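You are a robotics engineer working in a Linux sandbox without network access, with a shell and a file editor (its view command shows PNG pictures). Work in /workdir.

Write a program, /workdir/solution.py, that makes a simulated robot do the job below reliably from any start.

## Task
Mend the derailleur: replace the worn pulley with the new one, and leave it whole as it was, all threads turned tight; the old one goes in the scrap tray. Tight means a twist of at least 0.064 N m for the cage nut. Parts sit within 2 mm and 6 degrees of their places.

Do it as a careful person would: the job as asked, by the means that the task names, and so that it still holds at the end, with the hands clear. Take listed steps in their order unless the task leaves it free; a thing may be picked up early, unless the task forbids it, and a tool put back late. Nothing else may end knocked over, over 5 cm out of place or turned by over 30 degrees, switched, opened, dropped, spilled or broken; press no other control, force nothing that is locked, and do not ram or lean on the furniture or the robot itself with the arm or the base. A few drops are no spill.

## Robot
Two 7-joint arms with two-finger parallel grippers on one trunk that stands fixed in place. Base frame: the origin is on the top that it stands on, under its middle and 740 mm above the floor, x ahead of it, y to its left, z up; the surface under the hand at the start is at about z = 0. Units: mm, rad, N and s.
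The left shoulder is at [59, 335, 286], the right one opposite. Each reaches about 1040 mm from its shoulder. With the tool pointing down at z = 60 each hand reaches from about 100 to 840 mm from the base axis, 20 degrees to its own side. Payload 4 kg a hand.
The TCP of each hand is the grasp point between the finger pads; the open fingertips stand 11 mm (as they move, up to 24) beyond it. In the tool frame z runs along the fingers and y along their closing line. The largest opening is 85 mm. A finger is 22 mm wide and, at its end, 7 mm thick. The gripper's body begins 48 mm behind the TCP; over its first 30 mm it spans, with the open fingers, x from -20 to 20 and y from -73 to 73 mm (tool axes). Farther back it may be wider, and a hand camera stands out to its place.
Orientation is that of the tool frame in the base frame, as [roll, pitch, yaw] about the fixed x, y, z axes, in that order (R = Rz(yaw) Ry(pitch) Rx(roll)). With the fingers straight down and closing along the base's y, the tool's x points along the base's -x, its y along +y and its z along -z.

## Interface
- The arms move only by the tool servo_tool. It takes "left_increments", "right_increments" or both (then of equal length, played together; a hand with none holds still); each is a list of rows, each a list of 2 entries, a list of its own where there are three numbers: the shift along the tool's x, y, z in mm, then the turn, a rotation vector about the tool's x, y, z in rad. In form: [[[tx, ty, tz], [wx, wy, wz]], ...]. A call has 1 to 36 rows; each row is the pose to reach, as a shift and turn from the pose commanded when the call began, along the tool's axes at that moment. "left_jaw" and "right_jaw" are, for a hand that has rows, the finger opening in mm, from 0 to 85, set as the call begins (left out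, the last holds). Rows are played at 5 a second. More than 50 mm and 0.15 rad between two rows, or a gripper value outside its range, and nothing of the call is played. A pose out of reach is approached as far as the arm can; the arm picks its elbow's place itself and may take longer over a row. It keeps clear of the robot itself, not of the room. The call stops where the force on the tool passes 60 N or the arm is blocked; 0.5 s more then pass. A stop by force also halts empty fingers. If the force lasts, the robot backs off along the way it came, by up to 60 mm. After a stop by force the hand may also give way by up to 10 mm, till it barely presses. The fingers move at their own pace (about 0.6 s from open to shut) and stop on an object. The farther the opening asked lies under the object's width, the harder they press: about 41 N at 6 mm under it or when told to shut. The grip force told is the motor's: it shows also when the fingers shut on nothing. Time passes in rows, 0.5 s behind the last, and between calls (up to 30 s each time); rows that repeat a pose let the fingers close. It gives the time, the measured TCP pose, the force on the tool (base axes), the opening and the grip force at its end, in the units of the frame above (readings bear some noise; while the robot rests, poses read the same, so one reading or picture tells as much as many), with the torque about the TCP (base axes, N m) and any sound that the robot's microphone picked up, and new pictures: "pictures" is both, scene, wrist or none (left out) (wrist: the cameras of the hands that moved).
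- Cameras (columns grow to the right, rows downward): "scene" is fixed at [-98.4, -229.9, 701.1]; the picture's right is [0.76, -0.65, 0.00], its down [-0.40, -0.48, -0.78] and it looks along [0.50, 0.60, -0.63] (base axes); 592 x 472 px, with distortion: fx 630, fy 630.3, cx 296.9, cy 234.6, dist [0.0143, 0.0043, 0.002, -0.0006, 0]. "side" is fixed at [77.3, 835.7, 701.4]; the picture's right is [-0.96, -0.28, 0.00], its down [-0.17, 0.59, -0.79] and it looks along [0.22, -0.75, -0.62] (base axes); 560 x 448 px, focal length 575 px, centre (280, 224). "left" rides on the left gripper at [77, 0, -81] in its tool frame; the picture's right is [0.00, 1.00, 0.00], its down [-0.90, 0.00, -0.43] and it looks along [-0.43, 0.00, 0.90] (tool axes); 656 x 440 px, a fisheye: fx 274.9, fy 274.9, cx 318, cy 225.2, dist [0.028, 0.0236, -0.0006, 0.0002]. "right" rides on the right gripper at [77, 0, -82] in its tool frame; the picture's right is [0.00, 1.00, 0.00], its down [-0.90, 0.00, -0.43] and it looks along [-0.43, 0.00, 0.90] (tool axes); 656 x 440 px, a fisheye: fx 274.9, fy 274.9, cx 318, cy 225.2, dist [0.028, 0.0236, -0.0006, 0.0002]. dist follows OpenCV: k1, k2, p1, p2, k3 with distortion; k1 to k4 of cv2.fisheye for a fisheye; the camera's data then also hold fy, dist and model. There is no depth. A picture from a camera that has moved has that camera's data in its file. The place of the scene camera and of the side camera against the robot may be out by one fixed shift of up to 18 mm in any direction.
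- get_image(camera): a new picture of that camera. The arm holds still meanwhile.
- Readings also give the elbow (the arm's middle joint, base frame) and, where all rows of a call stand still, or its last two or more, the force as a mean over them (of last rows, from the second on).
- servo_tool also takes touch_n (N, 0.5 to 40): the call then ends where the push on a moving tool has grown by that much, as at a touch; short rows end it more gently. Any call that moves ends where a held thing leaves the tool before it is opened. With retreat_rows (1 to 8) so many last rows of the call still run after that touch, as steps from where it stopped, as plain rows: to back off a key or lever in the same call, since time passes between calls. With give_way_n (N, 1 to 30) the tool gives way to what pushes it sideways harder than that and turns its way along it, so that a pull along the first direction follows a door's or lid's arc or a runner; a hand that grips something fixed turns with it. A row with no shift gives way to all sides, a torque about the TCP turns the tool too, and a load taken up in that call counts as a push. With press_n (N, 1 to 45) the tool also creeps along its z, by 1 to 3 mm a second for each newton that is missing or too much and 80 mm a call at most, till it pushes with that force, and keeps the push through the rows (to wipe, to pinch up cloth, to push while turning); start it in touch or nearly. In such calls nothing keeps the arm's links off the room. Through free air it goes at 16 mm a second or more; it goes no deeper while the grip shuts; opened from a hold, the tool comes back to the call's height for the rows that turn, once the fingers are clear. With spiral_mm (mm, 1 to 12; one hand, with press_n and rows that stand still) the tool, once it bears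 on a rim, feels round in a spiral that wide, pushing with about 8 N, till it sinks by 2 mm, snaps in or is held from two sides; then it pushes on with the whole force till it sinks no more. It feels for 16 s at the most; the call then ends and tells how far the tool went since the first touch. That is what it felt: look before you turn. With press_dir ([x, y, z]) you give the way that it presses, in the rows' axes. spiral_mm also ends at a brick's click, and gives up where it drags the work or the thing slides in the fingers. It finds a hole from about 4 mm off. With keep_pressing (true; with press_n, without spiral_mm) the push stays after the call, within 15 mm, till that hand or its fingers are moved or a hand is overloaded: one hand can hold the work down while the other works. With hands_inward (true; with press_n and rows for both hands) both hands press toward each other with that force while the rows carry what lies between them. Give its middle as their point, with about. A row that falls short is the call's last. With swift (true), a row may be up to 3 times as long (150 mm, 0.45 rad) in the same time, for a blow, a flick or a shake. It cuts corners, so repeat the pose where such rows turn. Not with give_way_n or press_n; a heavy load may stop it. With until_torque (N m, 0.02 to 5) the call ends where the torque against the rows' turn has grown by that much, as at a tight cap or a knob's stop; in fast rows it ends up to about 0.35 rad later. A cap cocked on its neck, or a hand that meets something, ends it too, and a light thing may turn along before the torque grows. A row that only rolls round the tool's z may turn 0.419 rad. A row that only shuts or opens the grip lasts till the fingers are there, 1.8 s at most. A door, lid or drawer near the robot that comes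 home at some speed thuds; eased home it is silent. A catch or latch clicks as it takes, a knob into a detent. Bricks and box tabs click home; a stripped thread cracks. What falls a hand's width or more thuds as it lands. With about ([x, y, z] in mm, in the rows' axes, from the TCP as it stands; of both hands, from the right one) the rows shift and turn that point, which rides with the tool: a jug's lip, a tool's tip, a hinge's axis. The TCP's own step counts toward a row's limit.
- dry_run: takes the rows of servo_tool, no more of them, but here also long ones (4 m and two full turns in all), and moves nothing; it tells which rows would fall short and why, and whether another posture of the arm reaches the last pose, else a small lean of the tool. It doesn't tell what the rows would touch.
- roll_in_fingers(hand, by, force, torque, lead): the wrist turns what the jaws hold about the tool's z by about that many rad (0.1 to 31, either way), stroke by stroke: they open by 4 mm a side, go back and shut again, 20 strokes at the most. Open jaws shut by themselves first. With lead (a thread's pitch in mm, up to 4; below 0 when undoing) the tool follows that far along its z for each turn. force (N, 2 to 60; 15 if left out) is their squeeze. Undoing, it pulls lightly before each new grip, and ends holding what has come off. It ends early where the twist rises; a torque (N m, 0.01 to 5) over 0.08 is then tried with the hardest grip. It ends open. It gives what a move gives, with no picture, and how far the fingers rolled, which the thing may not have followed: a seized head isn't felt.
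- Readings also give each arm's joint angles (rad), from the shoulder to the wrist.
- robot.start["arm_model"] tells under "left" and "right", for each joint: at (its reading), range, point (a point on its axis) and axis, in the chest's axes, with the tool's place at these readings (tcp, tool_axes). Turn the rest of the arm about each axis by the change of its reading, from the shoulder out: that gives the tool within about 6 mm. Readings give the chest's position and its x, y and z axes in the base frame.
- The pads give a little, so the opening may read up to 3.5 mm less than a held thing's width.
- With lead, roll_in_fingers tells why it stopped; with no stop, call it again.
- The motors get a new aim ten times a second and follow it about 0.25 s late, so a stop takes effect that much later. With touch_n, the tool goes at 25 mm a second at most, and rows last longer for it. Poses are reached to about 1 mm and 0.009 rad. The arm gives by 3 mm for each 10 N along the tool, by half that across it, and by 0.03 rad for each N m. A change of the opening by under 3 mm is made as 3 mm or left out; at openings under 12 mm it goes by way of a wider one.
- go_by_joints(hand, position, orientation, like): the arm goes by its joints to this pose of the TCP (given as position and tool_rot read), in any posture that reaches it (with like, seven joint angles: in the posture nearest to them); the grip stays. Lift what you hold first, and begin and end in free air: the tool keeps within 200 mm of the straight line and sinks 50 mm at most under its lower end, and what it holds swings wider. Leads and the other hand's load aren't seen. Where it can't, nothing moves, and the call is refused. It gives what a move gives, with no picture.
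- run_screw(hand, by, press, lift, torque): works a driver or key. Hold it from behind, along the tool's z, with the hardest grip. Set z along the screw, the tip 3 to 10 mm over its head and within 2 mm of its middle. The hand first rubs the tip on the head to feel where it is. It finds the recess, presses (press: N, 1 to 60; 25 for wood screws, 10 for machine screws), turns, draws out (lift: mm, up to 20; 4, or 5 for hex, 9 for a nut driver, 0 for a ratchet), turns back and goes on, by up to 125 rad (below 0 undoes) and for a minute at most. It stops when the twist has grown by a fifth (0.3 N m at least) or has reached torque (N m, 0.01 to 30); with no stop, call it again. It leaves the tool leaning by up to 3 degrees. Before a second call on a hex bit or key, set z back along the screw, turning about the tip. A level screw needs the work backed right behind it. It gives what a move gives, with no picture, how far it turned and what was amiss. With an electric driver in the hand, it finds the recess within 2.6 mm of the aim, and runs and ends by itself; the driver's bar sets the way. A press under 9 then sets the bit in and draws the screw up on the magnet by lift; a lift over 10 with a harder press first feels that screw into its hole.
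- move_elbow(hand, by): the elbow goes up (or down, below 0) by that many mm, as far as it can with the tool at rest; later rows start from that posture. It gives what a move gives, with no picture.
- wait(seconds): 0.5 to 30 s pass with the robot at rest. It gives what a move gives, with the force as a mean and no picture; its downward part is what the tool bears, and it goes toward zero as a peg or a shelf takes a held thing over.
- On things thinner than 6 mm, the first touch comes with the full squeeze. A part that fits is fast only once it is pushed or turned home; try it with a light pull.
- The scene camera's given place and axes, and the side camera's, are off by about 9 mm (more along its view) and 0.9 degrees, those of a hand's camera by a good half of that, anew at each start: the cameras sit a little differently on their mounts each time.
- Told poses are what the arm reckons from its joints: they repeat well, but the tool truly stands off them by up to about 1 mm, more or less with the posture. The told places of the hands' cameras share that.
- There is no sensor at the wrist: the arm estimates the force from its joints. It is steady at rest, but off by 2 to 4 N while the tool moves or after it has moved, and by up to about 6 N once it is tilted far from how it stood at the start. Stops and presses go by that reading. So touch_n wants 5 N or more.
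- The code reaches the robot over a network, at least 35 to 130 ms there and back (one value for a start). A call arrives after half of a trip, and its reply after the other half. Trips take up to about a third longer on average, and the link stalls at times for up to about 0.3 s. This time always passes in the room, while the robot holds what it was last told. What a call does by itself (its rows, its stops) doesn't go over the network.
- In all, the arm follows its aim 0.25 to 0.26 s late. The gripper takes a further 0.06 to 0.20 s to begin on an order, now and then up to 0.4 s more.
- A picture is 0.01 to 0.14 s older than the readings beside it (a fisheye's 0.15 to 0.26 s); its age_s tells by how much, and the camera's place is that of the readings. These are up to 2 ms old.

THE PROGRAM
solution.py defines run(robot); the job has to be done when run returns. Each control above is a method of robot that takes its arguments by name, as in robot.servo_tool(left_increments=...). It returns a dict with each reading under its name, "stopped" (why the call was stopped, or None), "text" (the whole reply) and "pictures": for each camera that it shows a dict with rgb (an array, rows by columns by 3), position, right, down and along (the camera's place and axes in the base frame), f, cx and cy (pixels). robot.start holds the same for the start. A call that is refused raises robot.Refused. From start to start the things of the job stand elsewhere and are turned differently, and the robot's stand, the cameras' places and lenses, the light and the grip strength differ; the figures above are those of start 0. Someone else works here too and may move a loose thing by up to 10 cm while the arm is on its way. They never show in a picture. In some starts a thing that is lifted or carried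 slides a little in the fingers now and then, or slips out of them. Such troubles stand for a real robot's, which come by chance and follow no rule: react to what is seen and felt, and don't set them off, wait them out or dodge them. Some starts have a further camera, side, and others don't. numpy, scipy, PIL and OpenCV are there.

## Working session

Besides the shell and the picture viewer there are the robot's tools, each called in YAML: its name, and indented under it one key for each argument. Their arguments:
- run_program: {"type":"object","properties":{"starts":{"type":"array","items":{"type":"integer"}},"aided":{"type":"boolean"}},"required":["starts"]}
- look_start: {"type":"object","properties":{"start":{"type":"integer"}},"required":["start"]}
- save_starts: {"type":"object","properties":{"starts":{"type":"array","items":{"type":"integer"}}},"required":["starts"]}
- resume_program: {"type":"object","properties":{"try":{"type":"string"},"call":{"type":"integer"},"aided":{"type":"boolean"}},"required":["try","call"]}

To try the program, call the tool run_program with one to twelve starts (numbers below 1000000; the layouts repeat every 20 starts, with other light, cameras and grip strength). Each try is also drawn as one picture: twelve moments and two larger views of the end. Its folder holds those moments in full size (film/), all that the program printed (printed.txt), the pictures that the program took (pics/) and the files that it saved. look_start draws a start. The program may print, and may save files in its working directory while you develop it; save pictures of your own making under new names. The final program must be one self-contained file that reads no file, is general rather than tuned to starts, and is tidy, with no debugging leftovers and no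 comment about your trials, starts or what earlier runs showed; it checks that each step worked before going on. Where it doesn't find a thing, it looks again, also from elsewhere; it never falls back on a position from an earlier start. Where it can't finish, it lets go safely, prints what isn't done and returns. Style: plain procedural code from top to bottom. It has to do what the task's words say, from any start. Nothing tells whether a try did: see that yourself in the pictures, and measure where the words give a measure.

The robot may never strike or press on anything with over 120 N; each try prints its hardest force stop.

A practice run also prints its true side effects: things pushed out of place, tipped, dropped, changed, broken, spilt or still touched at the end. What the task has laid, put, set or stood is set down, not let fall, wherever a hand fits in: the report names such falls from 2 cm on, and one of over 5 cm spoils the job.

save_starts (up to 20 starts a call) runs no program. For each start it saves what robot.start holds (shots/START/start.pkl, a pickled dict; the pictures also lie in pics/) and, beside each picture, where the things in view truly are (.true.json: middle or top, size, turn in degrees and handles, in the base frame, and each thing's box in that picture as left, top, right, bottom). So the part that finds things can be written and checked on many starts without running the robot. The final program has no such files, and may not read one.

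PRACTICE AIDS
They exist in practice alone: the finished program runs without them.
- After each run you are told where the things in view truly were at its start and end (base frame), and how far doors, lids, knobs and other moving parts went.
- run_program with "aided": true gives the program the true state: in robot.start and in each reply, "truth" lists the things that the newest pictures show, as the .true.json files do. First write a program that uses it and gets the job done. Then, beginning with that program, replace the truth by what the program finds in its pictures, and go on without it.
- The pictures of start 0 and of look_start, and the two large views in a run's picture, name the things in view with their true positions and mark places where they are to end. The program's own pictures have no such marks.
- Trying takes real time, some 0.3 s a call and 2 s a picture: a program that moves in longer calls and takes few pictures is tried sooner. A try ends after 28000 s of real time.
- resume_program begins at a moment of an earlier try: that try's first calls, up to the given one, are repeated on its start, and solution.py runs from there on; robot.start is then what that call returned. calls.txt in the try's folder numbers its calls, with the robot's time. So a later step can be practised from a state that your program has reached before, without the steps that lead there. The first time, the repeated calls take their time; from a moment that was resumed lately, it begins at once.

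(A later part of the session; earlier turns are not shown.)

```bash
cd /workdir && wc -l dev/main.py && sed -n 1,420p dev/main.py
```

```text
1327 dev/main.py
"""Replace the worn pulley of the derailleur, with the left arm and its hand camera.

Lengths are in mm and angles in rad. A part's place is the middle of its underside.
"""
from contextlib import suppress
from functools import lru_cache
from itertools import product
from types import SimpleNamespace

import cv2
import numpy as np
from scipy import ndimage
from scipy.optimize import least_squares
from scipy.spatial.transform import Rotation
#DBGHEAD

# Sizes of the work. Levels count from the top of the outer cage plate.
PLATE_OVER_TABLE = 93.6
STAND_LEVEL, BOARD_LEVEL, STUD_LEVEL = -64.6, -84.1, 9.0
STAND_HALF, TRAY_HALF = (64.7, 54.8), (55.0, 50.0)
TRAY_RIM, TRAY_FLOOR, PEG_SHOULDER, PEG_TOP = 25.0, 4.0, 8.0, 13.0
STUD_OFFSET = 32.0
THREAD_LENGTH, THREAD_PITCH = 5.0, 0.8
THREAD_TURN = 2 * np.pi * THREAD_LENGTH / THREAD_PITCH

# How the arm works.
TRAVEL_LEVEL, SURVEY_LEVEL, SEARCH_HEIGHT = 52.0, 165.0, 320.0
SHOULDER, CAMERA = np.array([59.0, 335.0, 286.0]), np.array([77.0, 0.0, -81.0])
WRIST_BEHIND_TCP, NEAREST_WRIST, FARTHEST_WRIST = 310.0, 256.0, 680.0
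THIN_GAP, THICK_GAP = 0.4, 1.3
TOUCH = 6.0
STROKE = 4 * np.pi / 3
TIGHT = 0.15
MAP_HALF = 300


class Failed(Exception):
    """A step that could not be done."""


class Lost(Exception):
    """A part is not where it should be."""


# ---------------------------------------------------------------- geometry

def at(xy, z):
    return np.array([xy[0], xy[1], z], float)


def turned(points, angle):
    """Points of the plane, turned about the origin."""
    c, s = np.cos(angle), np.sin(angle)
    return np.asarray(points, float) @ np.array([[c, s], [-s, c]])


def nearest(angle, period, wanted):
    """The angle, changed by whole periods so that it lies nearest to the wanted one."""
    return angle + period * np.round((wanted - angle) / period)


def beside(points, middle, turn, half):
    """How far points lie beside a level rectangle, seen from above; below 0 within it."""
    return (np.abs(turned(points[..., :2] - middle[:2], -turn)) - half).max(-1)


def down(yaw, lean=0.0):
    """Tool axes with the fingers down, leaning about their closing line."""
    return Rotation.from_euler("ZY", [yaw, -lean]).as_matrix() @ np.diag([-1.0, 1.0, -1.0])


def tip_length(opening):
    """How far the fingertips stand beyond the TCP."""
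    return np.sqrt(57.5 ** 2 - (opening / 2 - 5.5) ** 2) - 33.8


def ring(radius, x=0.0):
    """An outline holds a row for each edge point: x, y, the outward normal, and two depths (see sunk)."""
    angles = np.linspace(0, 2 * np.pi, max(16, int(2 * np.pi * radius)), endpoint=False)
    normals = np.c_[np.cos(angles), np.sin(angles)]
    return np.c_[normals * radius + [x, 0], normals, 0 * normals]


def edge(a, b, step=1.0):
    a, b = np.array(a, float), np.array(b, float)
    length = np.linalg.norm(b - a)
    count = max(1, round(length / step))
    points = a + np.outer((np.arange(count) + 0.5) / count, b - a)
    return np.c_[points, np.tile(turned((b - a) / length, -np.pi / 2), (count, 1)), 0 * points]


def sunk(outline, upper, lower):
    """A wall between two depths under the top: its lower edge is the one seen where it faces the camera."""
    return outline + [0, 0, 0, 0, upper, lower]


def rectangle(half, corner):
    x, y = half
    return np.vstack([edge((s * (x - corner), s * y), (-s * (x - corner), s * y), 2.0) for s in (1, -1)]
                     + [edge((s * x, -s * (y - corner)), (s * x, s * (y - corner)), 2.0) for s in (1, -1)])


def turned_outline(outline, angle):
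    return np.c_[turned(outline[:, :2], angle), turned(outline[:, 2:4], angle), outline[:, 4:]]


def repeated(outline, count):
    return np.vstack([turned_outline(outline, 2 * np.pi * k / count) for k in range(count)])


def filled(discs, thick):
    """Some 200 points that fill a flat part made of discs, each given by its place along x and its radius."""
    x, y = np.meshgrid(*[np.arange(-45, 45, 0.25)] * 2)
    within = np.any([np.hypot(x - middle, y) < radius for middle, radius in discs], 0)
    stride = round(np.sqrt(within.sum() / 200))
    x, y, within = x[::stride, ::stride], y[::stride, ::stride], within[::stride, ::stride]
    return np.c_[x[within], y[within], thick * (np.arange(within.sum()) * 0.618 % 1 - 0.5)]


def describe_parts():
    """Each outline lies so that the fingers close along its y; that repeats with the period."""
    def part(name, outline, least, period, discs, thick, width, seat):
        half = max(middle + radius for middle, radius in discs)
        return SimpleNamespace(name=name, outline=outline, least=least, period=period, points=filled(discs, thick),
                               thick=thick, width=width, half=half, seat=seat, grain=0.5 if width > 30 else 0.25,
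                               gap=THICK_GAP if thick > 5 else THIN_GAP, stud=None, place=None, turn=0.0, spot=None)

    nut = np.vstack([repeated(edge((2.9, 6), (-2.9, 6)), 6), ring(2.8)])
    end = ring(11.9, STUD_OFFSET)
    plate = sunk(repeated(np.vstack([end[end[:, 0] > 24], edge((22, 7.8), (-22, 7.8))]), 2), 0, 4)
    bar = [(x, 7.8) for x in range(-24, 25, 4)] + [(-STUD_OFFSET, 11.9), (STUD_OFFSET, 11.9)]
    shield = np.vstack([sunk(ring(11.8), 0.3, 2.5), ring(4.3)])
    tooth = np.vstack([edge((2.7, 18.6), (1.3, 22.0)), edge((1, 22.3), (-1, 22.3)),
                       edge((-1.3, 22.0), (-2.7, 18.6)), edge((-3.4, 17.9), (-6.8, 16.9))])
    hub = np.vstack([ring(15.6), ring(6.1), ring(4.3)])
    pulley = np.vstack([sunk(repeated(tooth, 11), 1.7, 6.3), hub])
    parts = SimpleNamespace(
        nuts=[part(name + " cage nut", nut, 0.55, np.pi / 3, [(0, 6.5)], 9.0, 12.0, 0.0) for name in ("first", "second")],
        plate=part("cage plate", plate, 0.45, np.pi, bar, 4.0, 15.8, -4.0),
        shield=part("dust shield", shield, 0.4, None, [(0, 11.8)], 3.6, 23.0, -8.0),
        worn=part("worn pulley", hub, 0.35, None, [(0, 20.0)], 8.0, 44.0, -16.0),
        new=part("new pulley", pulley, 0.35, np.pi / 11, [(0, 21.0)], 8.0, 43.7, -16.0))
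    parts.all = [*parts.nuts, parts.plate, parts.shield, parts.worn, parts.new]
    return parts


# ---------------------------------------------------------------- pictures

def view_of(picture, mount):
    """A hand picture with its camera's pose, put right by the mount's shift and turn."""
    axes = np.array([picture["right"], picture["down"], picture["along"]], float)
    return SimpleNamespace(picture=picture, eye=picture["position"] + mount[:3] @ axes,
                           axes=Rotation.from_rotvec(mount[3:]).as_matrix() @ axes)


def project(view, points):
    lens = view.picture
    q = (points - view.eye) @ view.axes.T
    radius = np.hypot(q[..., 0], q[..., 1]) + 1e-9
    angle = np.arctan2(radius, q[..., 2])
    scale = angle * np.polyval([*lens["dist"][3::-1], 1.0], angle ** 2) / radius
    return np.stack([lens["cx"] + lens["f"] * scale * q[..., 0], lens["cy"] + lens["fy"] * scale * q[..., 1]], -1)


def sight_line(view, points, z):
    """The points at height z that show at the same pixels."""
    return view.eye + (points - view.eye) * (z - view.eye[2]) / (points[..., 2:] - view.eye[2])


def top_view(view, middle, half, grain, turn=0.0):
    """The picture laid on the level plane through middle; unturned, rows run along x and columns along y."""
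    steps = np.arange(-half, half + grain / 2, grain)
    xy = turned(np.stack(np.meshgrid(steps, steps, indexing="ij"), -1), turn)
    pixels = project(view, middle + np.dstack([xy, 0 * xy[..., 0]])).astype(np.float32)
    return cv2.remap(view.picture["rgb"], pixels[..., 0], pixels[..., 1], cv2.INTER_CUBIC).astype(np.float32)


def match(view, outline, guess, search, turns=(0.0,), grain=0.25, tone=lambda image: np.sqrt(image + 4)):
    """Fit an outline to the edges on the level plane through guess. The score runs from 0 to 1."""
    half = np.ceil(np.hypot(outline[:, 0], outline[:, 1]).max() + 2 * outline[:, 5].max() + search + 10 * grain)
    image = tone(top_view(view, guess, half, grain))
    gx, gy = (4 * ndimage.gaussian_filter(image, (1.2, 1.2, 0), order=order) for order in ((1, 0, 0), (0, 1, 0)))
    tensor = [(gx * gx).sum(2), (gx * gy).sum(2), (gy * gy).sum(2)]

    def across(xx, xy, yy, nx, ny):
        return np.sqrt(np.maximum(xx * nx * nx + 2 * xy * nx * ny + yy * ny * ny, 0))

    def as_seen(angle):
        points = turned_outline(outline, angle)
        slant = (view.eye[:2] - guess[:2] - points[:, :2]) / (view.eye[2] - guess[2])
        depth = np.where((slant * points[:, 2:4]).sum(1) > 0, points[:, 5], points[:, 4])
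        return points[:, :2] + np.clip(slant, -2, 2) * depth[:, None], points[:, 2:4]

    strengths = [across(*tensor, np.cos(a), np.sin(a)) for a in np.arange(16) * np.pi / 16]
    votes = [np.maximum(strengths[k] - strengths[k - 8], 0) for k in range(16)]
    votes = [vote ** 2 / (vote ** 2 + 0.7) for vote in votes]
    reach, score = int(search / grain), -1.0
    for angle in turns:
        xy, normals = as_seen(angle)
        cells = np.round((xy + half) / grain).astype(int)
        ways = np.round(np.arctan2(normals[:, 1], normals[:, 0]) * 16 / np.pi).astype(int) % 16
        total = sum(votes[k][i - reach:i + reach + 1, j - reach:j + reach + 1] for (i, j), k in zip(cells, ways))
        if total.max() / len(xy) > score:
            score, turn = total.max() / len(xy), angle
            shift = (np.array(np.unravel_index(total.argmax(), total.shape)) - reach) * grain

    offsets = np.arange(-4, 4.1, 0.5) * grain
    for _ in range(4):
        xy, normals = as_seen(turn)
        cells = (xy[:, None] + shift + normals[:, None] * offsets[:, None] + half) / grain
        profile = across(*(ndimage.map_coordinates(t, [cells[..., 0], cells[..., 1]], order=1) for t in tensor),
                         normals[:, :1], normals[:, 1:])
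        peak = np.clip(profile.argmax(1), 1, len(offsets) - 2)
        before, top, after = (profile[np.arange(len(xy)), peak + k] for k in (-1, 0, 1))
        good = (top >= before) & (top >= after)
        gaps = offsets[peak] + good * 0.25 * grain * (before - after) / np.minimum(before - 2 * top + after, -1e-6)
        slopes = np.c_[normals, xy[:, 0] * normals[:, 1] - xy[:, 1] * normals[:, 0]]
        step = np.zeros(3)
        for _ in range(5):
            weights = good * top / (top + 1) / (1 + ((gaps - slopes @ step) / grain) ** 2)
            step = np.linalg.solve((slopes.T * weights) @ slopes + 1e-3 * np.eye(3), slopes.T @ (weights * gaps))
        shift, turn = shift + step[:2], turn + step[2]
    dbg_fit(top_view(view, guess, half, grain), (as_seen(turn)[0] + shift + half) / grain, score, guess + at(shift, 0), turn) #DBG
    return SimpleNamespace(place=guess + at(shift, 0), turn=turn, score=score)


def turns_of(part):
    """The turns at which a part's outline has to be tried."""
    if part.period is None:
        return [0.0]
    whole = 2 * part.period if part.period < 0.5 else part.period
    return np.linspace(0, whole, int(whole * part.half / 0.5), endpoint=False)


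def best_fit(view, part, top, search, raises=(0.0,)):
    """The best fit of a part whose top shows near this point; it may lie higher by one of the raises."""
    return max((match(view, part.outline, sight_line(view, top, top[2] + up), search, turns_of(part), part.grain)
                for up in raises), key=lambda fit: fit.score)


def nut_on_its_side(view, top):
    """The fit of a nut that lies on one of its flats, with its bore along the outline's x."""
    half = np.vstack([edge((4.4, 3.4), (-4.4, 3.4)), edge((4.5, -3.4), (4.5, 3.4)),
                      sunk(edge((4.4, 6.8), (-4.4, 6.8)), 6, 6)])
    return match(view, repeated(half, 2), top, 6, np.arange(0, np.pi, 0.07))


def yellowness(image):
    r, g, b = np.moveaxis(image, -1, 0)
    return (np.minimum(r, g) - b - np.abs(r - g) / 2) / (r + g + 30)


def yellow_tone(image):
    """Shows the stand's outline without the shading on its bevel."""
    return 50 * np.clip(yellowness(ndimage.gaussian_filter(image, (1, 1, 0))), 0.04, 0.2)[..., None]


def redness(image):
    r, g, b = np.moveaxis(image, -1, 0)
    return (r - np.maximum(g, b)) / (r + g + 30)


def blueness(image):
    r, g, b = np.moveaxis(image, -1, 0)
    return (b - r) / (r + b + 30)


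def patches(view, colour, least, middle, half, area):
    """The middles of the patches of one colour that cover about this area, the largest first."""
    mask = ndimage.gaussian_filter(colour(top_view(view, middle, half, 2.0)), 1.0) > least
    count, _, stats, centres = cv2.connectedComponentsWithStats(mask.astype(np.uint8))
    found = [k for k in range(1, count) if 0.25 * area < 4 * stats[k, 4] < 1.8 * area]
    found.sort(key=lambda k: -stats[k, 4])
    return [middle + at(2 * centres[k][::-1] - half, 0) for k in found[:10]]


def rectangles(view, colour, least, middle, half, size, corner):
    """The coloured rectangles of this size in a picture, the best fit first."""
    fits = [match(view, rectangle(size, corner), guess, 35, np.arange(0, np.pi, 0.03), 1.5)
            for guess in patches(view, colour, least, middle, half, 4 * size[0] * size[1])]
    return sorted((fit for fit in fits if fit.score > 0.6), key=lambda fit: -fit.score)


def crossing(view_a, a, view_b, b):
    """Where the two cameras' lines of sight through a and b meet, and by how much they miss."""
    rays = np.array([a - view_a.eye, view_b.eye - b]).T
    along = np.linalg.lstsq(rays, view_b.eye - view_a.eye, rcond=None)[0]
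    near_a, near_b = view_a.eye + along[0] * rays[:, 0], view_b.eye - along[1] * rays[:, 1]
    return (near_a + near_b) / 2, np.linalg.norm(near_a - near_b)


# ---------------------------------------------------------------- the arm

def measured(job, hand="left"):
    return (np.array(job.reading[hand + "_position"], float),
            Rotation.from_euler("xyz", job.reading[hand + "_tool_rot"]).as_matrix())


def opening(job):
    return job.reading["left_gripper_width"]


def easy_yaw(xy):
    """The yaw at which the wrist is in the middle of its range: the camera faces away from the shoulder."""
    return np.arctan2(xy[1] - SHOULDER[1], xy[0] - SHOULDER[0]) - np.pi


def yaw_and_lean(job):
    yaw = np.arctan2(-job.R[0, 1], job.R[1, 1])
    return nearest(yaw, 2 * np.pi, easy_yaw(job.p)), np.arcsin(-job.R[2, 0])


def wrist_from_shoulder(p, R):
    return p - WRIST_BEHIND_TCP * R[:, 2] - SHOULDER


def reachable(p, R):
    return NEAREST_WRIST < np.linalg.norm(wrist_from_shoulder(p, R)) < FARTHEST_WRIST


def note(job, reading):
    """Keep a reading, and notice when a held part has gone."""
    job.reading = reading
    dbg_reading(job) #DBG
    if job.held and (opening(job) < job.held.width / 2 or "left the tool" in (reading["stopped"] or "")):
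        job.held = None
        job.p, job.R = measured(job)
        raise Lost("slipped out of the fingers")


def servo(job, rows, jaw=None, **options):
    """Play rows and keep track of the commanded pose. Gives the reason of a stop, or None."""
    if jaw is not None:
        options["left_jaw"] = float(min(jaw, 85))
    rows = [[[float(v) for v in half] for half in row] for row in rows]
    reading = job.robot.servo_tool(left_increments=rows, **options)
    job.p, job.R = job.p + job.R @ rows[-1][0], job.R @ Rotation.from_rotvec(rows[-1][1]).as_matrix()
    note(job, reading)
    stopped = reading["stopped"] or ("out of reach" if "out of reach" in reading["text"] else None)
    if stopped or "press_n" in options:
        job.p, job.R = measured(job)
    return stopped


def move(job, p, yaw=None, lean=None, step=30.0, **options):
    """Go along a straight line. Gives the reason of a stop, or None."""
    start, (yaw0, lean0) = job.p, yaw_and_lean(job)
    yaw, lean = yaw0 if yaw is None else yaw, lean0 if lean is None else lean
    count = int(max(np.linalg.norm(p - start) / step, np.hypot(yaw - yaw0, lean - lean0) / 0.13)) + 1
    for shares in np.array_split(np.arange(1, count + 1) / count, (count + 21) // 22):
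        rows = [[job.R.T @ (start + t * (p - start) - job.p),
                 Rotation.from_matrix(job.R.T @ down(yaw0 + t * (yaw - yaw0), lean0 + t * (lean - lean0))).as_rotvec()]
                for t in shares]
        stopped = servo(job, rows, **options)
        if stopped:
            return stopped
    return None


def feel(job, z, step=1.0, force=TOUCH):
    """Go up or down to a height, but stop at a touch. Tells whether there was one."""
    return bool(move(job, at(job.p, z), step=step, touch_n=force))


def set_jaw(job, jaw):
    servo(job, [[[0, 0, 0], [0, 0, 0]]], jaw)


def fly(job, p, yaw, lean=0.0, jaw=None):
    """Rise clear of the work and go to a pose at least that high."""
    lowest = job.level + TRAVEL_LEVEL + (job.held.slack if job.held else 0)
    p, R = at(p, max(p[2], lowest)), down(yaw, lean)
    if job.p[2] < lowest - 2 and move(job, at(job.p, lowest), step=20):
        raise Failed("the hand was stopped while rising")
    if move(job, p, yaw, lean, jaw=jaw) not in (None, "out of reach"):
        raise Failed("the hand was stopped on its way")

    # A last step by joints clears what the rows left over, and brings the elbow back over the line to the wrist.
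    wrist, posture = wrist_from_shoulder(p, R), list(job.reading["left_joint angles"])
    posture[0], posture[2] = float(-np.arctan2(wrist[1], wrist[0])), 0.0
    with suppress(job.robot.Refused):
        reading = job.robot.go_by_joints(hand="left", position=p.tolist(), like=posture,
                                         orientation=Rotation.from_matrix(R).as_euler("xyz").tolist())
        job.p, job.R = p, R
        note(job, reading)
    if np.linalg.norm(measured(job)[0] - p) > 8:
        job.p, job.R = measured(job)
        raise Failed("the hand did not reach its place")


def look(job):
    """A picture from the hand, once it has come to rest."""
    for _ in range(6):
        p, R = measured(job)
        note(job, job.robot.wait(seconds=0.5))
        if np.linalg.norm(measured(job)[0] - p) < 0.15 and np.abs(measured(job)[1] - R).max() < 0.0015:
            break
    reply = job.robot.get_image(camera="left")
    dbg_picture(job, reply) #DBG
    return view_of(reply["pictures"]["left"], job.mount)


def look_at(job, target, yaw, height=None, jaw=None):
    """Look at a point from above, leaning the tool only where the arm is short of room."""
    height = height or job.level + TRAVEL_LEVEL
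    for lean in np.arange(0, 0.61, 0.05):
        R = down(yaw, lean)
        sight = R @ [-0.17, 0.0, 1.0]
        p = target - R @ CAMERA
        p = p + sight * (height - p[2]) / sight[2]
        if reachable(p, R):
            fly(job, p, yaw, lean, jaw)
            return look(job)
    return None


def rest_right_arm(job):
    """Raise the idle hand and take it aside, only as far as the work needs: a wall may stand close by."""
    p, R = measured(job, "right")
    shift = R.T @ (np.array([350.0, min(p[1], job.stand.place[1] - 450), 400.0]) - p)
```

```bash
cd /workdir && sed -n 420,860p dev/main.py
```

```text
    shift = R.T @ (np.array([350.0, min(p[1], job.stand.place[1] - 450), 400.0]) - p)
    count = int(np.linalg.norm(shift) / 35) + 1
    note(job, job.robot.servo_tool(right_increments=[[(shift * k / count).tolist(), [0, 0, 0]]
                                                     for k in range(1, count + 1)]))


# ---------------------------------------------------------------- finding the work

def stud_place(job, stud, level):
    """A point on the upright through a point of the stand."""
    return at(job.stand.place[:2] + turned(stud, job.stand.turn), job.level + level)


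def find_stand(job):
    """Find the yellow stand from high up; it has to show at the same place from two viewpoints."""
    table = np.array([400.0, 200.0, job.level + STAND_LEVEL])
    view = view_of(job.robot.start["pictures"]["left"], job.mount)
    yaw = -np.pi / 2
    for spot in ((340, 300), (340, 0), (340, 550), (500, 150), (500, 450), None):
        for first in rectangles(view, yellowness, 0.1, table, 520, STAND_HALF, 4):
            closer = look_at(job, first.place, yaw, SEARCH_HEIGHT)
            for second in rectangles(closer, yellowness, 0.1, first.place, 120, STAND_HALF, 4) if closer else []:
                if np.linalg.norm(second.place - first.place) < 25 and abs(np.sin(second.turn - first.turn)) < 0.08:
                    second.turn = nearest(second.turn, np.pi, easy_yaw(second.place) + 0.55 * np.pi)
                    job.stand = second
                    return
        if spot:
            fly(job, at(spot, SEARCH_HEIGHT), yaw)
            view = look(job)
    raise Failed("the derailleur's stand was not found")


def sight_nuts(job, view):
    """The tops of both nuts in a picture, or None. The camera may stand higher or lower than told."""
    stand = match(view, rectangle(STAND_HALF, 4), job.stand.place, 20, job.stand.turn + np.arange(-0.08, 0.09, 0.02), 1.5)
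    tops = np.array([at(stand.place[:2] + turned([x, 0], stand.turn), job.level + STUD_LEVEL)
                     for x in (-STUD_OFFSET, STUD_OFFSET)])
    best, least = None, 0.4
    for up in (0, -7, 7, -14, 14):
        fits = [best_fit(view, job.parts.nuts[0], top, 15, [up]) for top in tops]
        spacing = np.linalg.norm(fits[0].place - fits[1].place) / (2 * STUD_OFFSET)
        if min(fit.score for fit in fits) > least and abs(spacing - 1) < 0.05:
            best, least = np.array([fit.place for fit in fits]), min(fit.score for fit in fits)
        if least > 0.65:
            break
    return best


def solve_mount(job, sightings):
    """Find how the camera sits on the hand, so that all its pictures agree. Gives where the nuts stand."""
    def misfit(values):
        tops = np.c_[values[6:].reshape(2, 2), np.full(2, job.level + STUD_LEVEL)]
        errors = [(project(view_of(view.picture, values[:6]), tops) - project(view, seen)).ravel()
                  for view, seen in sightings]
        return np.concatenate(errors + [values[:3] / 15, values[3:6] / 0.03])

    solved = least_squares(misfit, np.r_[np.zeros(6), sightings[-1][1][:, :2].ravel()], loss="soft_l1", f_scale=0.5,
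                           x_scale=[1, 1, 1, 0.005, 0.005, 0.005, 1, 1, 1, 1])
    dbg("calibrated", job.level, solved.x.round(4), solved.fun.round(1)) #DBG
    if np.median(np.abs(solved.fun)) > 1.0:
        raise Failed("the camera's pictures of the nuts do not agree")
    job.mount = solved.x[:6]
    return solved.x[6:].reshape(2, 2)


def calibrate(job):
    """Learn the height of the plate, how the camera sits on the hand and where the studs are."""
    middle, yaw = at(job.stand.place, job.level + STUD_LEVEL), job.stand.turn
    round_about = np.sign(easy_yaw(middle) - yaw) * np.pi / 2
    sightings = []
    for aside, higher, quarter in ((40, 40, 0), (0, 0, 2), (0, 0, 1), (-40, 0, 0), (0, 0, 0),
                                   (25, 15, 2), (-25, 15, 1), (20, 15, 0), (-25, 15, 2)):
        view = look_at(job, middle + at(turned([0, aside], yaw), 0), yaw + quarter * round_about,
                       job.level + TRAVEL_LEVEL + higher, jaw=85)
        tops = view and sight_nuts(job, view)
        if tops is not None:
            sightings.append((view, tops))
        if len(sightings) == 5:
            break
    if len(sightings) < 4:
        raise Failed("the cage nuts were not seen")

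    fly(job, at(solve_mount(job, sightings).mean(0), 0), yaw, jaw=0)
    higher = land(job, job.level + tip_length(0))
    if abs(higher) > 6:
        raise Failed("the cage plate was not felt between the nuts")
    job.level += higher
    nuts = solve_mount(job, sightings)

    view = sight_stand(job, jaw=85)
    studs = turned(nuts - job.stand.place[:2], -job.stand.turn)
    reds = [hub_redness(view, stud_place(job, stud, job.parts.worn.seat + job.parts.worn.thick)) for stud in studs]
    dbg("studs", studs, reds) #DBG
    if abs(reds[0] - reds[1]) < 0.06:
        raise Failed("the worn pulley could not be told from the good one")
    parts, studs = job.parts, studs[np.argsort(reds)]
    parts.worn.stud = parts.new.stud = parts.shield.stud = parts.nuts[0].stud = studs[0]
    parts.nuts[1].stud, parts.plate.stud = studs[1], studs.mean(0)


def hub_redness(view, top):
    """How red a pulley is in the band that shows round its shield."""
    steps = np.arange(-18, 18.1, 0.5)
    radius = np.hypot(*np.meshgrid(steps, steps))
    return np.median(redness(top_view(view, top, 18, 0.5))[(radius > 13.5) & (radius < 17.5)])


def sight_stand(job, jaw=None):
    """Measure the loose stand anew, always from the same side. Gives the picture."""
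    outline = rectangle(STAND_HALF, 4)
    for _ in range(4):
        before = job.stand
        view = look_at(job, at(before.place, job.level - 12), before.turn, jaw=jaw)
        if view is None:
            break
        rough = match(view, outline, at(before.place, job.level + STAND_LEVEL), 12,
                      before.turn + np.arange(-0.1, 0.11, 0.02), 1.0)
        fine = match(view, outline, rough.place, 2, [rough.turn], 0.5, yellow_tone)
        if fine.score < 0.45:
            find_stand(job)
            job.stand.turn = nearest(job.stand.turn, np.pi, before.turn)
            continue
        job.stand = fine
        if np.linalg.norm(fine.place[:2] - before.place[:2]) < 4:
            return view
    raise Failed("the stand could not be measured")


def whereabouts(job, part):
    """The place and the turn of a part, loose or on its stud."""
    return (stud_place(job, part.stud, part.seat), job.stand.turn) if part.place is None else (part.place, part.turn)


def body(job, part):
    """Points that fill a part where it is now."""
    place, turn = whereabouts(job, part)
    return place + np.c_[turned(part.points[:, :2], turn), part.points[:, 2] + part.thick / 2]


def tray_walls(tray):
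    """The eight corners of each wall of the tray."""
    corners = turned(np.array([(1, 1), (-1, 1), (-1, -1), (1, -1), (1, 1)]) * TRAY_HALF, tray.turn)
    return np.array([[tray.place + at(share * corner, -depth) for corner in corners[k:k + 2]
                      for share, depth in product((0.9, 1), (0, TRAY_RIM))] for k in range(4)])


def look_round(job, level=SURVEY_LEVEL):
    """Pictures of the whole board, always from the same places."""
    views = [look_at(job, job.board.middle + at(turned(spot, job.board.turn), 0), job.board.turn, job.level + level,
                     None if job.held else 85) for spot in ((130, 0), (0, -110), (-160, 0), (0, 75), (-40, 0))]
    return [view for view in views if view]


def survey(job):
    """Keep pictures of the board, with a map and the places of the things on it, to tell later what has changed."""
    board, views = job.board, look_round(job)
    bare = (np.sum([bare_in(view, board.middle) for view in views], 0) >= 2) & (beside(board.cells, *board.outline) < 0)
    dbg_image("board", top_view(views[-1], board.middle, MAP_HALF, 1.0) * (0.4 + 0.6 * bare)[..., None]) #DBG
    find_tray(job, views)
    if job.parts.new.place is not None:
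        find_new_pulley(job, views)
    board.bare = bare.copy()
    job.surveys.append(SimpleNamespace(views=views, bare=bare, walls=tray_walls(job.tray),
                                       bodies=[body(job, part) for part in job.parts.all]))


def cells_of(job, points):
    """Where points lie in the maps of the board, which have mm cells along the base's axes."""
    cells = np.clip(np.round(points[..., :2] - job.board.middle[:2]).astype(int) + MAP_HALF, 0, 2 * MAP_HALF)
    return cells[..., 0], cells[..., 1]


def bare_in(view, middle):
    """The cells in which a picture shows the plain board that surrounds the stand."""
    image = np.log(top_view(view, middle, MAP_HALF, 1.0) + 8)
    grey = image.mean(2)
    gx, gy = (ndimage.gaussian_filter(grey, 1.3, order=order) for order in ((1, 0), (0, 1)))
    xx, xy, yy = (ndimage.gaussian_filter(v, 2.0) for v in (gx * gx, gx * gy, gy * gy))
    cornered = np.sqrt(np.maximum((xx + yy) / 2 - np.hypot((xx - yy) / 2, xy), 0))
    tint = ndimage.gaussian_filter(image - grey[..., None], (1.5, 1.5, 0))
    radius = np.hypot(*(np.indices(grey.shape) - MAP_HALF))
    near = (radius > 90) & (radius < 125) & (image.max(2) > np.log(30))
    off_colour = np.linalg.norm(tint - np.median(tint[near], 0), axis=2)
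    bare = (cornered < 3.5 * np.median(cornered[near])) & (np.hypot(gx, gy) < 0.07) & (off_colour < 0.1)
    labels = ndimage.label(ndimage.binary_opening(bare, iterations=3))[0]
    return (labels > 0) & (labels == np.bincount(labels[near & (labels > 0)], minlength=1).argmax())


def board_edge(views, middle, turn):
    """How far the board reaches from the stand one way: to the first long straight edge that two pictures show."""
    strengths = []
    for view in views:
        image = np.log(top_view(view, middle, MAP_HALF, 1.0, turn)[MAP_HALF + 75:, MAP_HALF - 120:MAP_HALF + 120] + 8)
        low, high = np.percentile(ndimage.gaussian_filter(image, (1.5, 1.5, 0), order=(1, 0, 0)), [35, 65], axis=1)
        strengths.append(np.linalg.norm(np.clip(0, low, high), axis=1))
    return 77 + np.argmax(np.r_[np.sort(strengths, 0)[-2], 1] > 0.025)


def board_outline(views, middle, turn):
    """The board's middle, turn and half size."""
    ahead, back = np.array([board_edge(views, middle, turn + k * np.pi / 2) for k in range(4)]).reshape(2, 2)
    dbg("board", ahead, back) #DBG
    return middle + at(turned((ahead - back) / 2, turn), 0), turn, (ahead + back) / 2


def find_tray(job, views):
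    """Note where the tray stands. Tells whether one of the pictures shows it."""
    for view in views:
        trays = rectangles(view, blueness, 0.12, job.board.middle + [0, 0, TRAY_RIM], 340, TRAY_HALF, 12)
        if trays and trays[0].score > 0.75:
            trays[0].turn = nearest(trays[0].turn, np.pi, job.tray.turn if job.tray else 0)
            job.tray = trays[0]
            return True
    return False


def find_new_pulley(job, views):
    """Note where the loose red pulley lies. Tells whether one of the pictures shows it."""
    pulley = job.parts.new
    top = job.board.middle + [0, 0, pulley.thick]
    for view in views:
        good_one = sight_line(view, stud_place(job, job.parts.nuts[1].stud, pulley.seat), top[2])
        for guess in patches(view, redness, 0.15, top, MAP_HALF, 1200):
            fit = np.linalg.norm(guess - good_one) > 45 and best_fit(view, pulley, guess, 10, (0, PEG_SHOULDER))
            if fit and fit.score > pulley.least:
                pulley.place, pulley.turn = fit.place - [0, 0, pulley.thick], fit.turn
                return True
    return False


def ground(job, points):
    """The height of the table, the board or the stand under these points."""
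    on_stand = beside(points, job.stand.place, job.stand.turn, STAND_HALF) < 0
    on_board = beside(points, *job.board.outline) < 0
    return job.level + np.where(on_stand, STAND_LEVEL, np.where(on_board, BOARD_LEVEL, -PLATE_OVER_TABLE))


def hidden_by(job, view, bodies):
    """The cells in front of which these bodies show in a picture, with a margin."""
    hidden = np.zeros(job.board.bare.shape, np.uint8)
    for points in bodies:
        cells = np.stack(cells_of(job, sight_line(view, points, job.board.middle[2]))[::-1], 1)
        for thickness in (-1, 11):
            cv2.drawContours(hidden, [cv2.convexHull(cells.astype(np.int32))], 0, 1, thickness)
    return hidden > 0


def change_map(job, part, view, past):
    """Votes for the cells that have changed since a survey, and against the others. Known changes have no say."""
    earlier = min(past.views, key=lambda old: np.linalg.norm(old.eye - view.eye))
    now, then = (np.log(ndimage.gaussian_filter(top_view(v, job.board.middle, MAP_HALF, 1.0), (0.7, 0.7, 0)) + 15)
                 for v in (view, earlier))
    dark = np.maximum(now, then).max(2) < np.log(45)
    now -= (cv2.medianBlur(np.clip(128 + 100 * (now - then), 0, 255).astype(np.uint8), 71) - 128.0) / 100
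    window = np.ones((3, 3), np.uint8)
    change = np.maximum(now - cv2.dilate(then, window), cv2.erode(then, window) - now).max(2)

    known = [np.vstack(pair) for pair in zip(past.walls, tray_walls(job.tray)) if np.ptp(pair, axis=0).max() > 2]
    for other, old in zip(job.parts.all, past.bodies):
        if other is part:
            former_place = hidden_by(job, view, [old])
        elif np.abs(body(job, other) - old).max() > 3:
            known += [old, body(job, other)]
    votes = np.where(dark | hidden_by(job, view, known), 0, np.clip((change - 0.12) / 0.1, -0.7, 1))
    votes = np.where(former_place, 0 if past is job.surveys[0] else change_map(job, part, view, job.surveys[0]), votes)
    votes[[0, -1]] = votes[:, [0, -1]] = -1
    return votes.astype(np.float32)


def fit_pose(job, part, views, maps, misses):
    """The pose in which a part gathers the most votes in all the pictures, by a random search that narrows."""
    def score(centres, turns):
        axes = turns.as_matrix()
        points = centres[:, None] + part.points @ axes.transpose(0, 2, 1)
        total = 0
        for view, votes in zip(views, maps):
            sight = view.eye - centres
            facing = np.abs((sight * axes[..., 2]).sum(1)) / np.linalg.norm(sight, axis=1)
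            shown = facing + np.sqrt(1 - facing ** 2) * part.thick / part.width
            total = total + shown * votes[cells_of(job, sight_line(view, points, job.board.middle[2]))].mean(1)
        buried = np.maximum(ground(job, points) - points[..., 2], 0).mean(1)
        afar = np.maximum(beside(centres, *job.board.outline) - 30, 0)
        missed = sum(np.linalg.norm(centres - miss, axis=1) < 1.5 * part.half + 5 for miss in misses)
        return total / len(views) - 0.5 * buried - 0.005 * afar - 0.05 * (1 - np.abs(axes[:, 2, 2])) - 0.2 * missed

    random, seeds = np.random.default_rng(), [np.zeros((0, 3))]
    for view, votes in zip(views, maps):
        cells = np.argwhere(cv2.blur(votes, (5, 5)) > 0.3) - MAP_HALF
        if len(cells):
            points = job.board.middle + np.c_[random.choice(cells, 2500), np.zeros(2500)]
            seeds.append(sight_line(view, points, job.board.middle[2] + 100 * random.random((2500, 1)) ** 2))
    centres = np.vstack(seeds)
    if not len(centres):
        return None
    turns = (Rotation.from_rotvec(random.normal(0, 0.25, centres.shape))
             * Rotation.from_euler("z", random.uniform(0, np.pi, (len(centres), 1))))
    for spread in np.geomspace(1, 0.06, 20):
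        best = np.repeat(np.argsort(-score(centres, turns))[:100], 10)
        moved = spread * (np.arange(1000) % 10 > 0)[:, None]
        centres = centres[best] + moved * random.normal(0, 1, (1000, 3)) * [part.half / 4, part.half / 4, 6]
        turns = Rotation.from_rotvec(moved * random.normal(0, 0.3, (1000, 3))) * turns[best]
    return SimpleNamespace(centre=centres[0], axes=turns[0].as_matrix(), score=score(centres[:1], turns[:1])[0])


def search_for(job, part, misses):
    """Look over the board for a part, by what has changed lately or else since the start. Gives its pose, or None.

    Places where the fingers have missed it count for less.
    """
    views, best, least = look_round(job), None, 0.1
    find_tray(job, views)
    for past, doubt in ((job.surveys[-1], 0.0), (job.surveys[0], 0.3)):
        pose = fit_pose(job, part, views, [change_map(job, part, view, past) for view in views], misses)
        dbg("searched", part.name, pose and (pose.centre.round(1), pose.axes[:, 2], pose.score)) #DBG
        if pose and pose.score - doubt > least:
            best, least = pose, pose.score - doubt
        if least > 0.4:
            break
    return best


def obstacles(job, part):
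    """All that may be in the way of a hand that goes for a part, as upright boxes: top, turn and half size."""
    side, (x, y) = np.sign(job.parts.nuts[1].stud[0]), TRAY_HALF
    derailleur = [(stud_place(job, side * np.array(middle), level), job.stand.turn + turn, half)
                  for middle, level, turn, half in (
                      ((0, 0), STAND_LEVEL, 0, STAND_HALF), ((16, 22), -26, 0.36, (51, 13)), ((0, 0), -16, 0, (44, 12)),
                      ((STUD_OFFSET, 0), -4, 0, (22, 22)), ((STUD_OFFSET, 0), STUD_LEVEL, 0, (4, 4)),
                      ((-STUD_OFFSET, 0), STUD_LEVEL, 0, (4, 4)))]
    walls = [(job.tray.place + at(turned(middle, job.tray.turn), 0), job.tray.turn, half)
             for s in (1, -1) for middle, half in (((s * (x - 3), 0), (4, y)), ((0, s * (y - 3)), (x, 4)))]
    others = [(place + [0, 0, other.thick], turn, (other.half, other.width / 2))
              for other in job.parts.all if other is not part for place, turn in [whereabouts(job, other)]]
    return derailleur + walls + others


def relief(job, part, place):
    """The map's heights for a hand that goes to a place: small patches are pegs, and beyond the board things may rise."""
    beyond, board = beside(job.board.cells, *job.board.outline), job.board.middle[2]
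    foot = max(17, beside(place, *job.board.outline) + 7)
    heights = np.where(beyond < 0, board, job.level - PLATE_OVER_TABLE + 1.3 * np.maximum(beyond - foot, 0))
    labels = ndimage.label(~job.surveys[0].bare)[0]
    heights[ndimage.binary_erosion((np.bincount(labels.ravel()) < 1500)[labels], iterations=2)] = board + PEG_TOP
    for box in obstacles(job, part):
        heights = np.maximum(heights, box[0][2] * (beside(job.board.cells, *box) < 0))
    return heights.astype(np.float32)


def widened(heights, margin):
    return cv2.dilate(heights, cv2.getStructuringElement(cv2.MORPH_ELLIPSE, (2 * margin + 1,) * 2))


@lru_cache
def hand_points(width, jaw):
    """Points of the fingers as they shut from jaw to width, and of the knuckles, the gripper's body and the camera."""
    blocks = [(-11, 11, width / 2, jaw / 2 + 7 + up / 3, tip_length(width) - up) for up in range(0, 31, 5)]
    blocks += [(-13, 13, width / 2, jaw / 2 + 22, -8), (-20, 20, 0, 73, -48), (45, 100, 0, 24, -62)]
    return np.array([[x, side * y, z] for back, front, inner, outer, z in blocks for side in (1, -1)
                     for x in np.linspace(back, front, int((front - back) / (2 if z > 0 else 5)) + 2)
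                     for y in np.linspace(inner, outer, int((outer - inner) / 5) + 2)])


def rises(job, maps, p, R, width, jaw):
    """How much higher than this pose the hand has to stay, by each of some maps of heights."""
    points = p + hand_points(width, jaw) @ R.T
    cells = cells_of(job, points)
    return np.array([max((heights[cells] - points[:, 2]).max(), 0) for heights in maps])


def footprint(part, yaw, margin):
    """The cells that a part and the open fingers cover."""
    cells = turned(np.moveaxis(np.indices((121, 121)) - 60, 0, -1), -yaw)
    x, y = np.abs(cells[..., 0]) - margin, np.abs(cells[..., 1]) - margin
    lengthways = max(part.half - max(12, part.width / 2), 0)
    covered = np.hypot(np.maximum(x - lengthways, 0), np.maximum(y, 0)) < max(12, part.width / 2)
    return (covered | (x < 11) & (y < part.width / 2 + 12)).astype(np.uint8)


def covered_by(job, part, place, yaw, margin):
    """The same cells in the map of the board."""
    marked = np.zeros(job.board.bare.shape, np.uint8)
    marked[cells_of(job, place)] = 1
    return cv2.dilate(marked, footprint(part, yaw, margin)) > 0


def bare_spots(job, part, margin):
    """The places and yaws at which a part fits on the bare board, those farthest from its edges first."""
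    bare, (middle, turn, half), spots = job.board.bare.copy(), job.board.outline, []
    for other in job.parts.all:
        if other is not part and other.spot:
            bare &= ~covered_by(job, other, *other.spot, 0)
    for aside in np.arange(-5, 3) * np.pi / 4:
        room = cv2.erode(bare.astype(np.uint8), footprint(part, job.stand.turn + aside, margin), borderValue=0)
        for xy in job.board.cells[::4, ::4][room[::4, ::4] > 0]:
            yaw = nearest(job.stand.turn + aside, 2 * np.pi, easy_yaw(xy))
            if abs(yaw - easy_yaw(xy)) < 2.4:
                spots.append((np.linalg.norm(turned(xy - middle[:2], -turn) / half) + 0.06 * abs(aside), xy, yaw))
    return [(at(xy, middle[2]), yaw) for _, xy, yaw in sorted(spots, key=lambda spot: spot[0])]


def free_spot(job, part, lean, all_round=False):
    """Reserve a bare spot at which the hand has room, both leaning and upright, and if need be turned any way."""
    def has_room(place, R):
        p = grip_point(part, place + [0, 0, 11 * abs(R[2, 0])], R)
        return reachable(p, R) and not rises(job, maps, p, R, part.width, wide(part))[0]

    heights = relief(job, part, job.board.middle)
    for margin in (8, 5, 2):
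        maps, quarters = [widened(heights, margin + 3)], range(4 if all_round and margin > 2 else 1)
        for place, yaw in bare_spots(job, part, margin):
            if has_room(place, down(yaw, lean)) and all(has_room(place, down(yaw + k * np.pi / 2)) for k in quarters):
                part.spot = place, yaw
                return part.spot
    raise Failed("there is no free spot for the " + part.name)


# ---------------------------------------------------------------- handling the parts

def wide(part):
    """The opening with which the fingers go round a part; for the shield they must stay over the pulley's hub."""
    return part.width + (5.5 if part.name == "dust shield" else 9)


def grip_point(part, place, R):
    """The TCP with the fingertips just above a part's underside."""
    return place + [0, 0, part.gap] - R[:, 2] * tip_length(part.width)


def descend(job, z):
    """Go down to a height, the last of the way slowly. Tells whether the way was free."""
    return not (feel(job, z + 4, step=4) or feel(job, z)) and measured(job)[0][2] < z + 1.2


def land(job, z):
    """Go down to a touch that is expected at a height. Gives how far above that height it came."""
    feel(job, z + 4, step=4) or feel(job, z - 10)
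    return measured(job)[0][2] - z


def grip(job, part, place, slack=0.0):
    """Shut the fingers on a part and note how it sits in them, give or take slack. Tells whether they hold it."""
```

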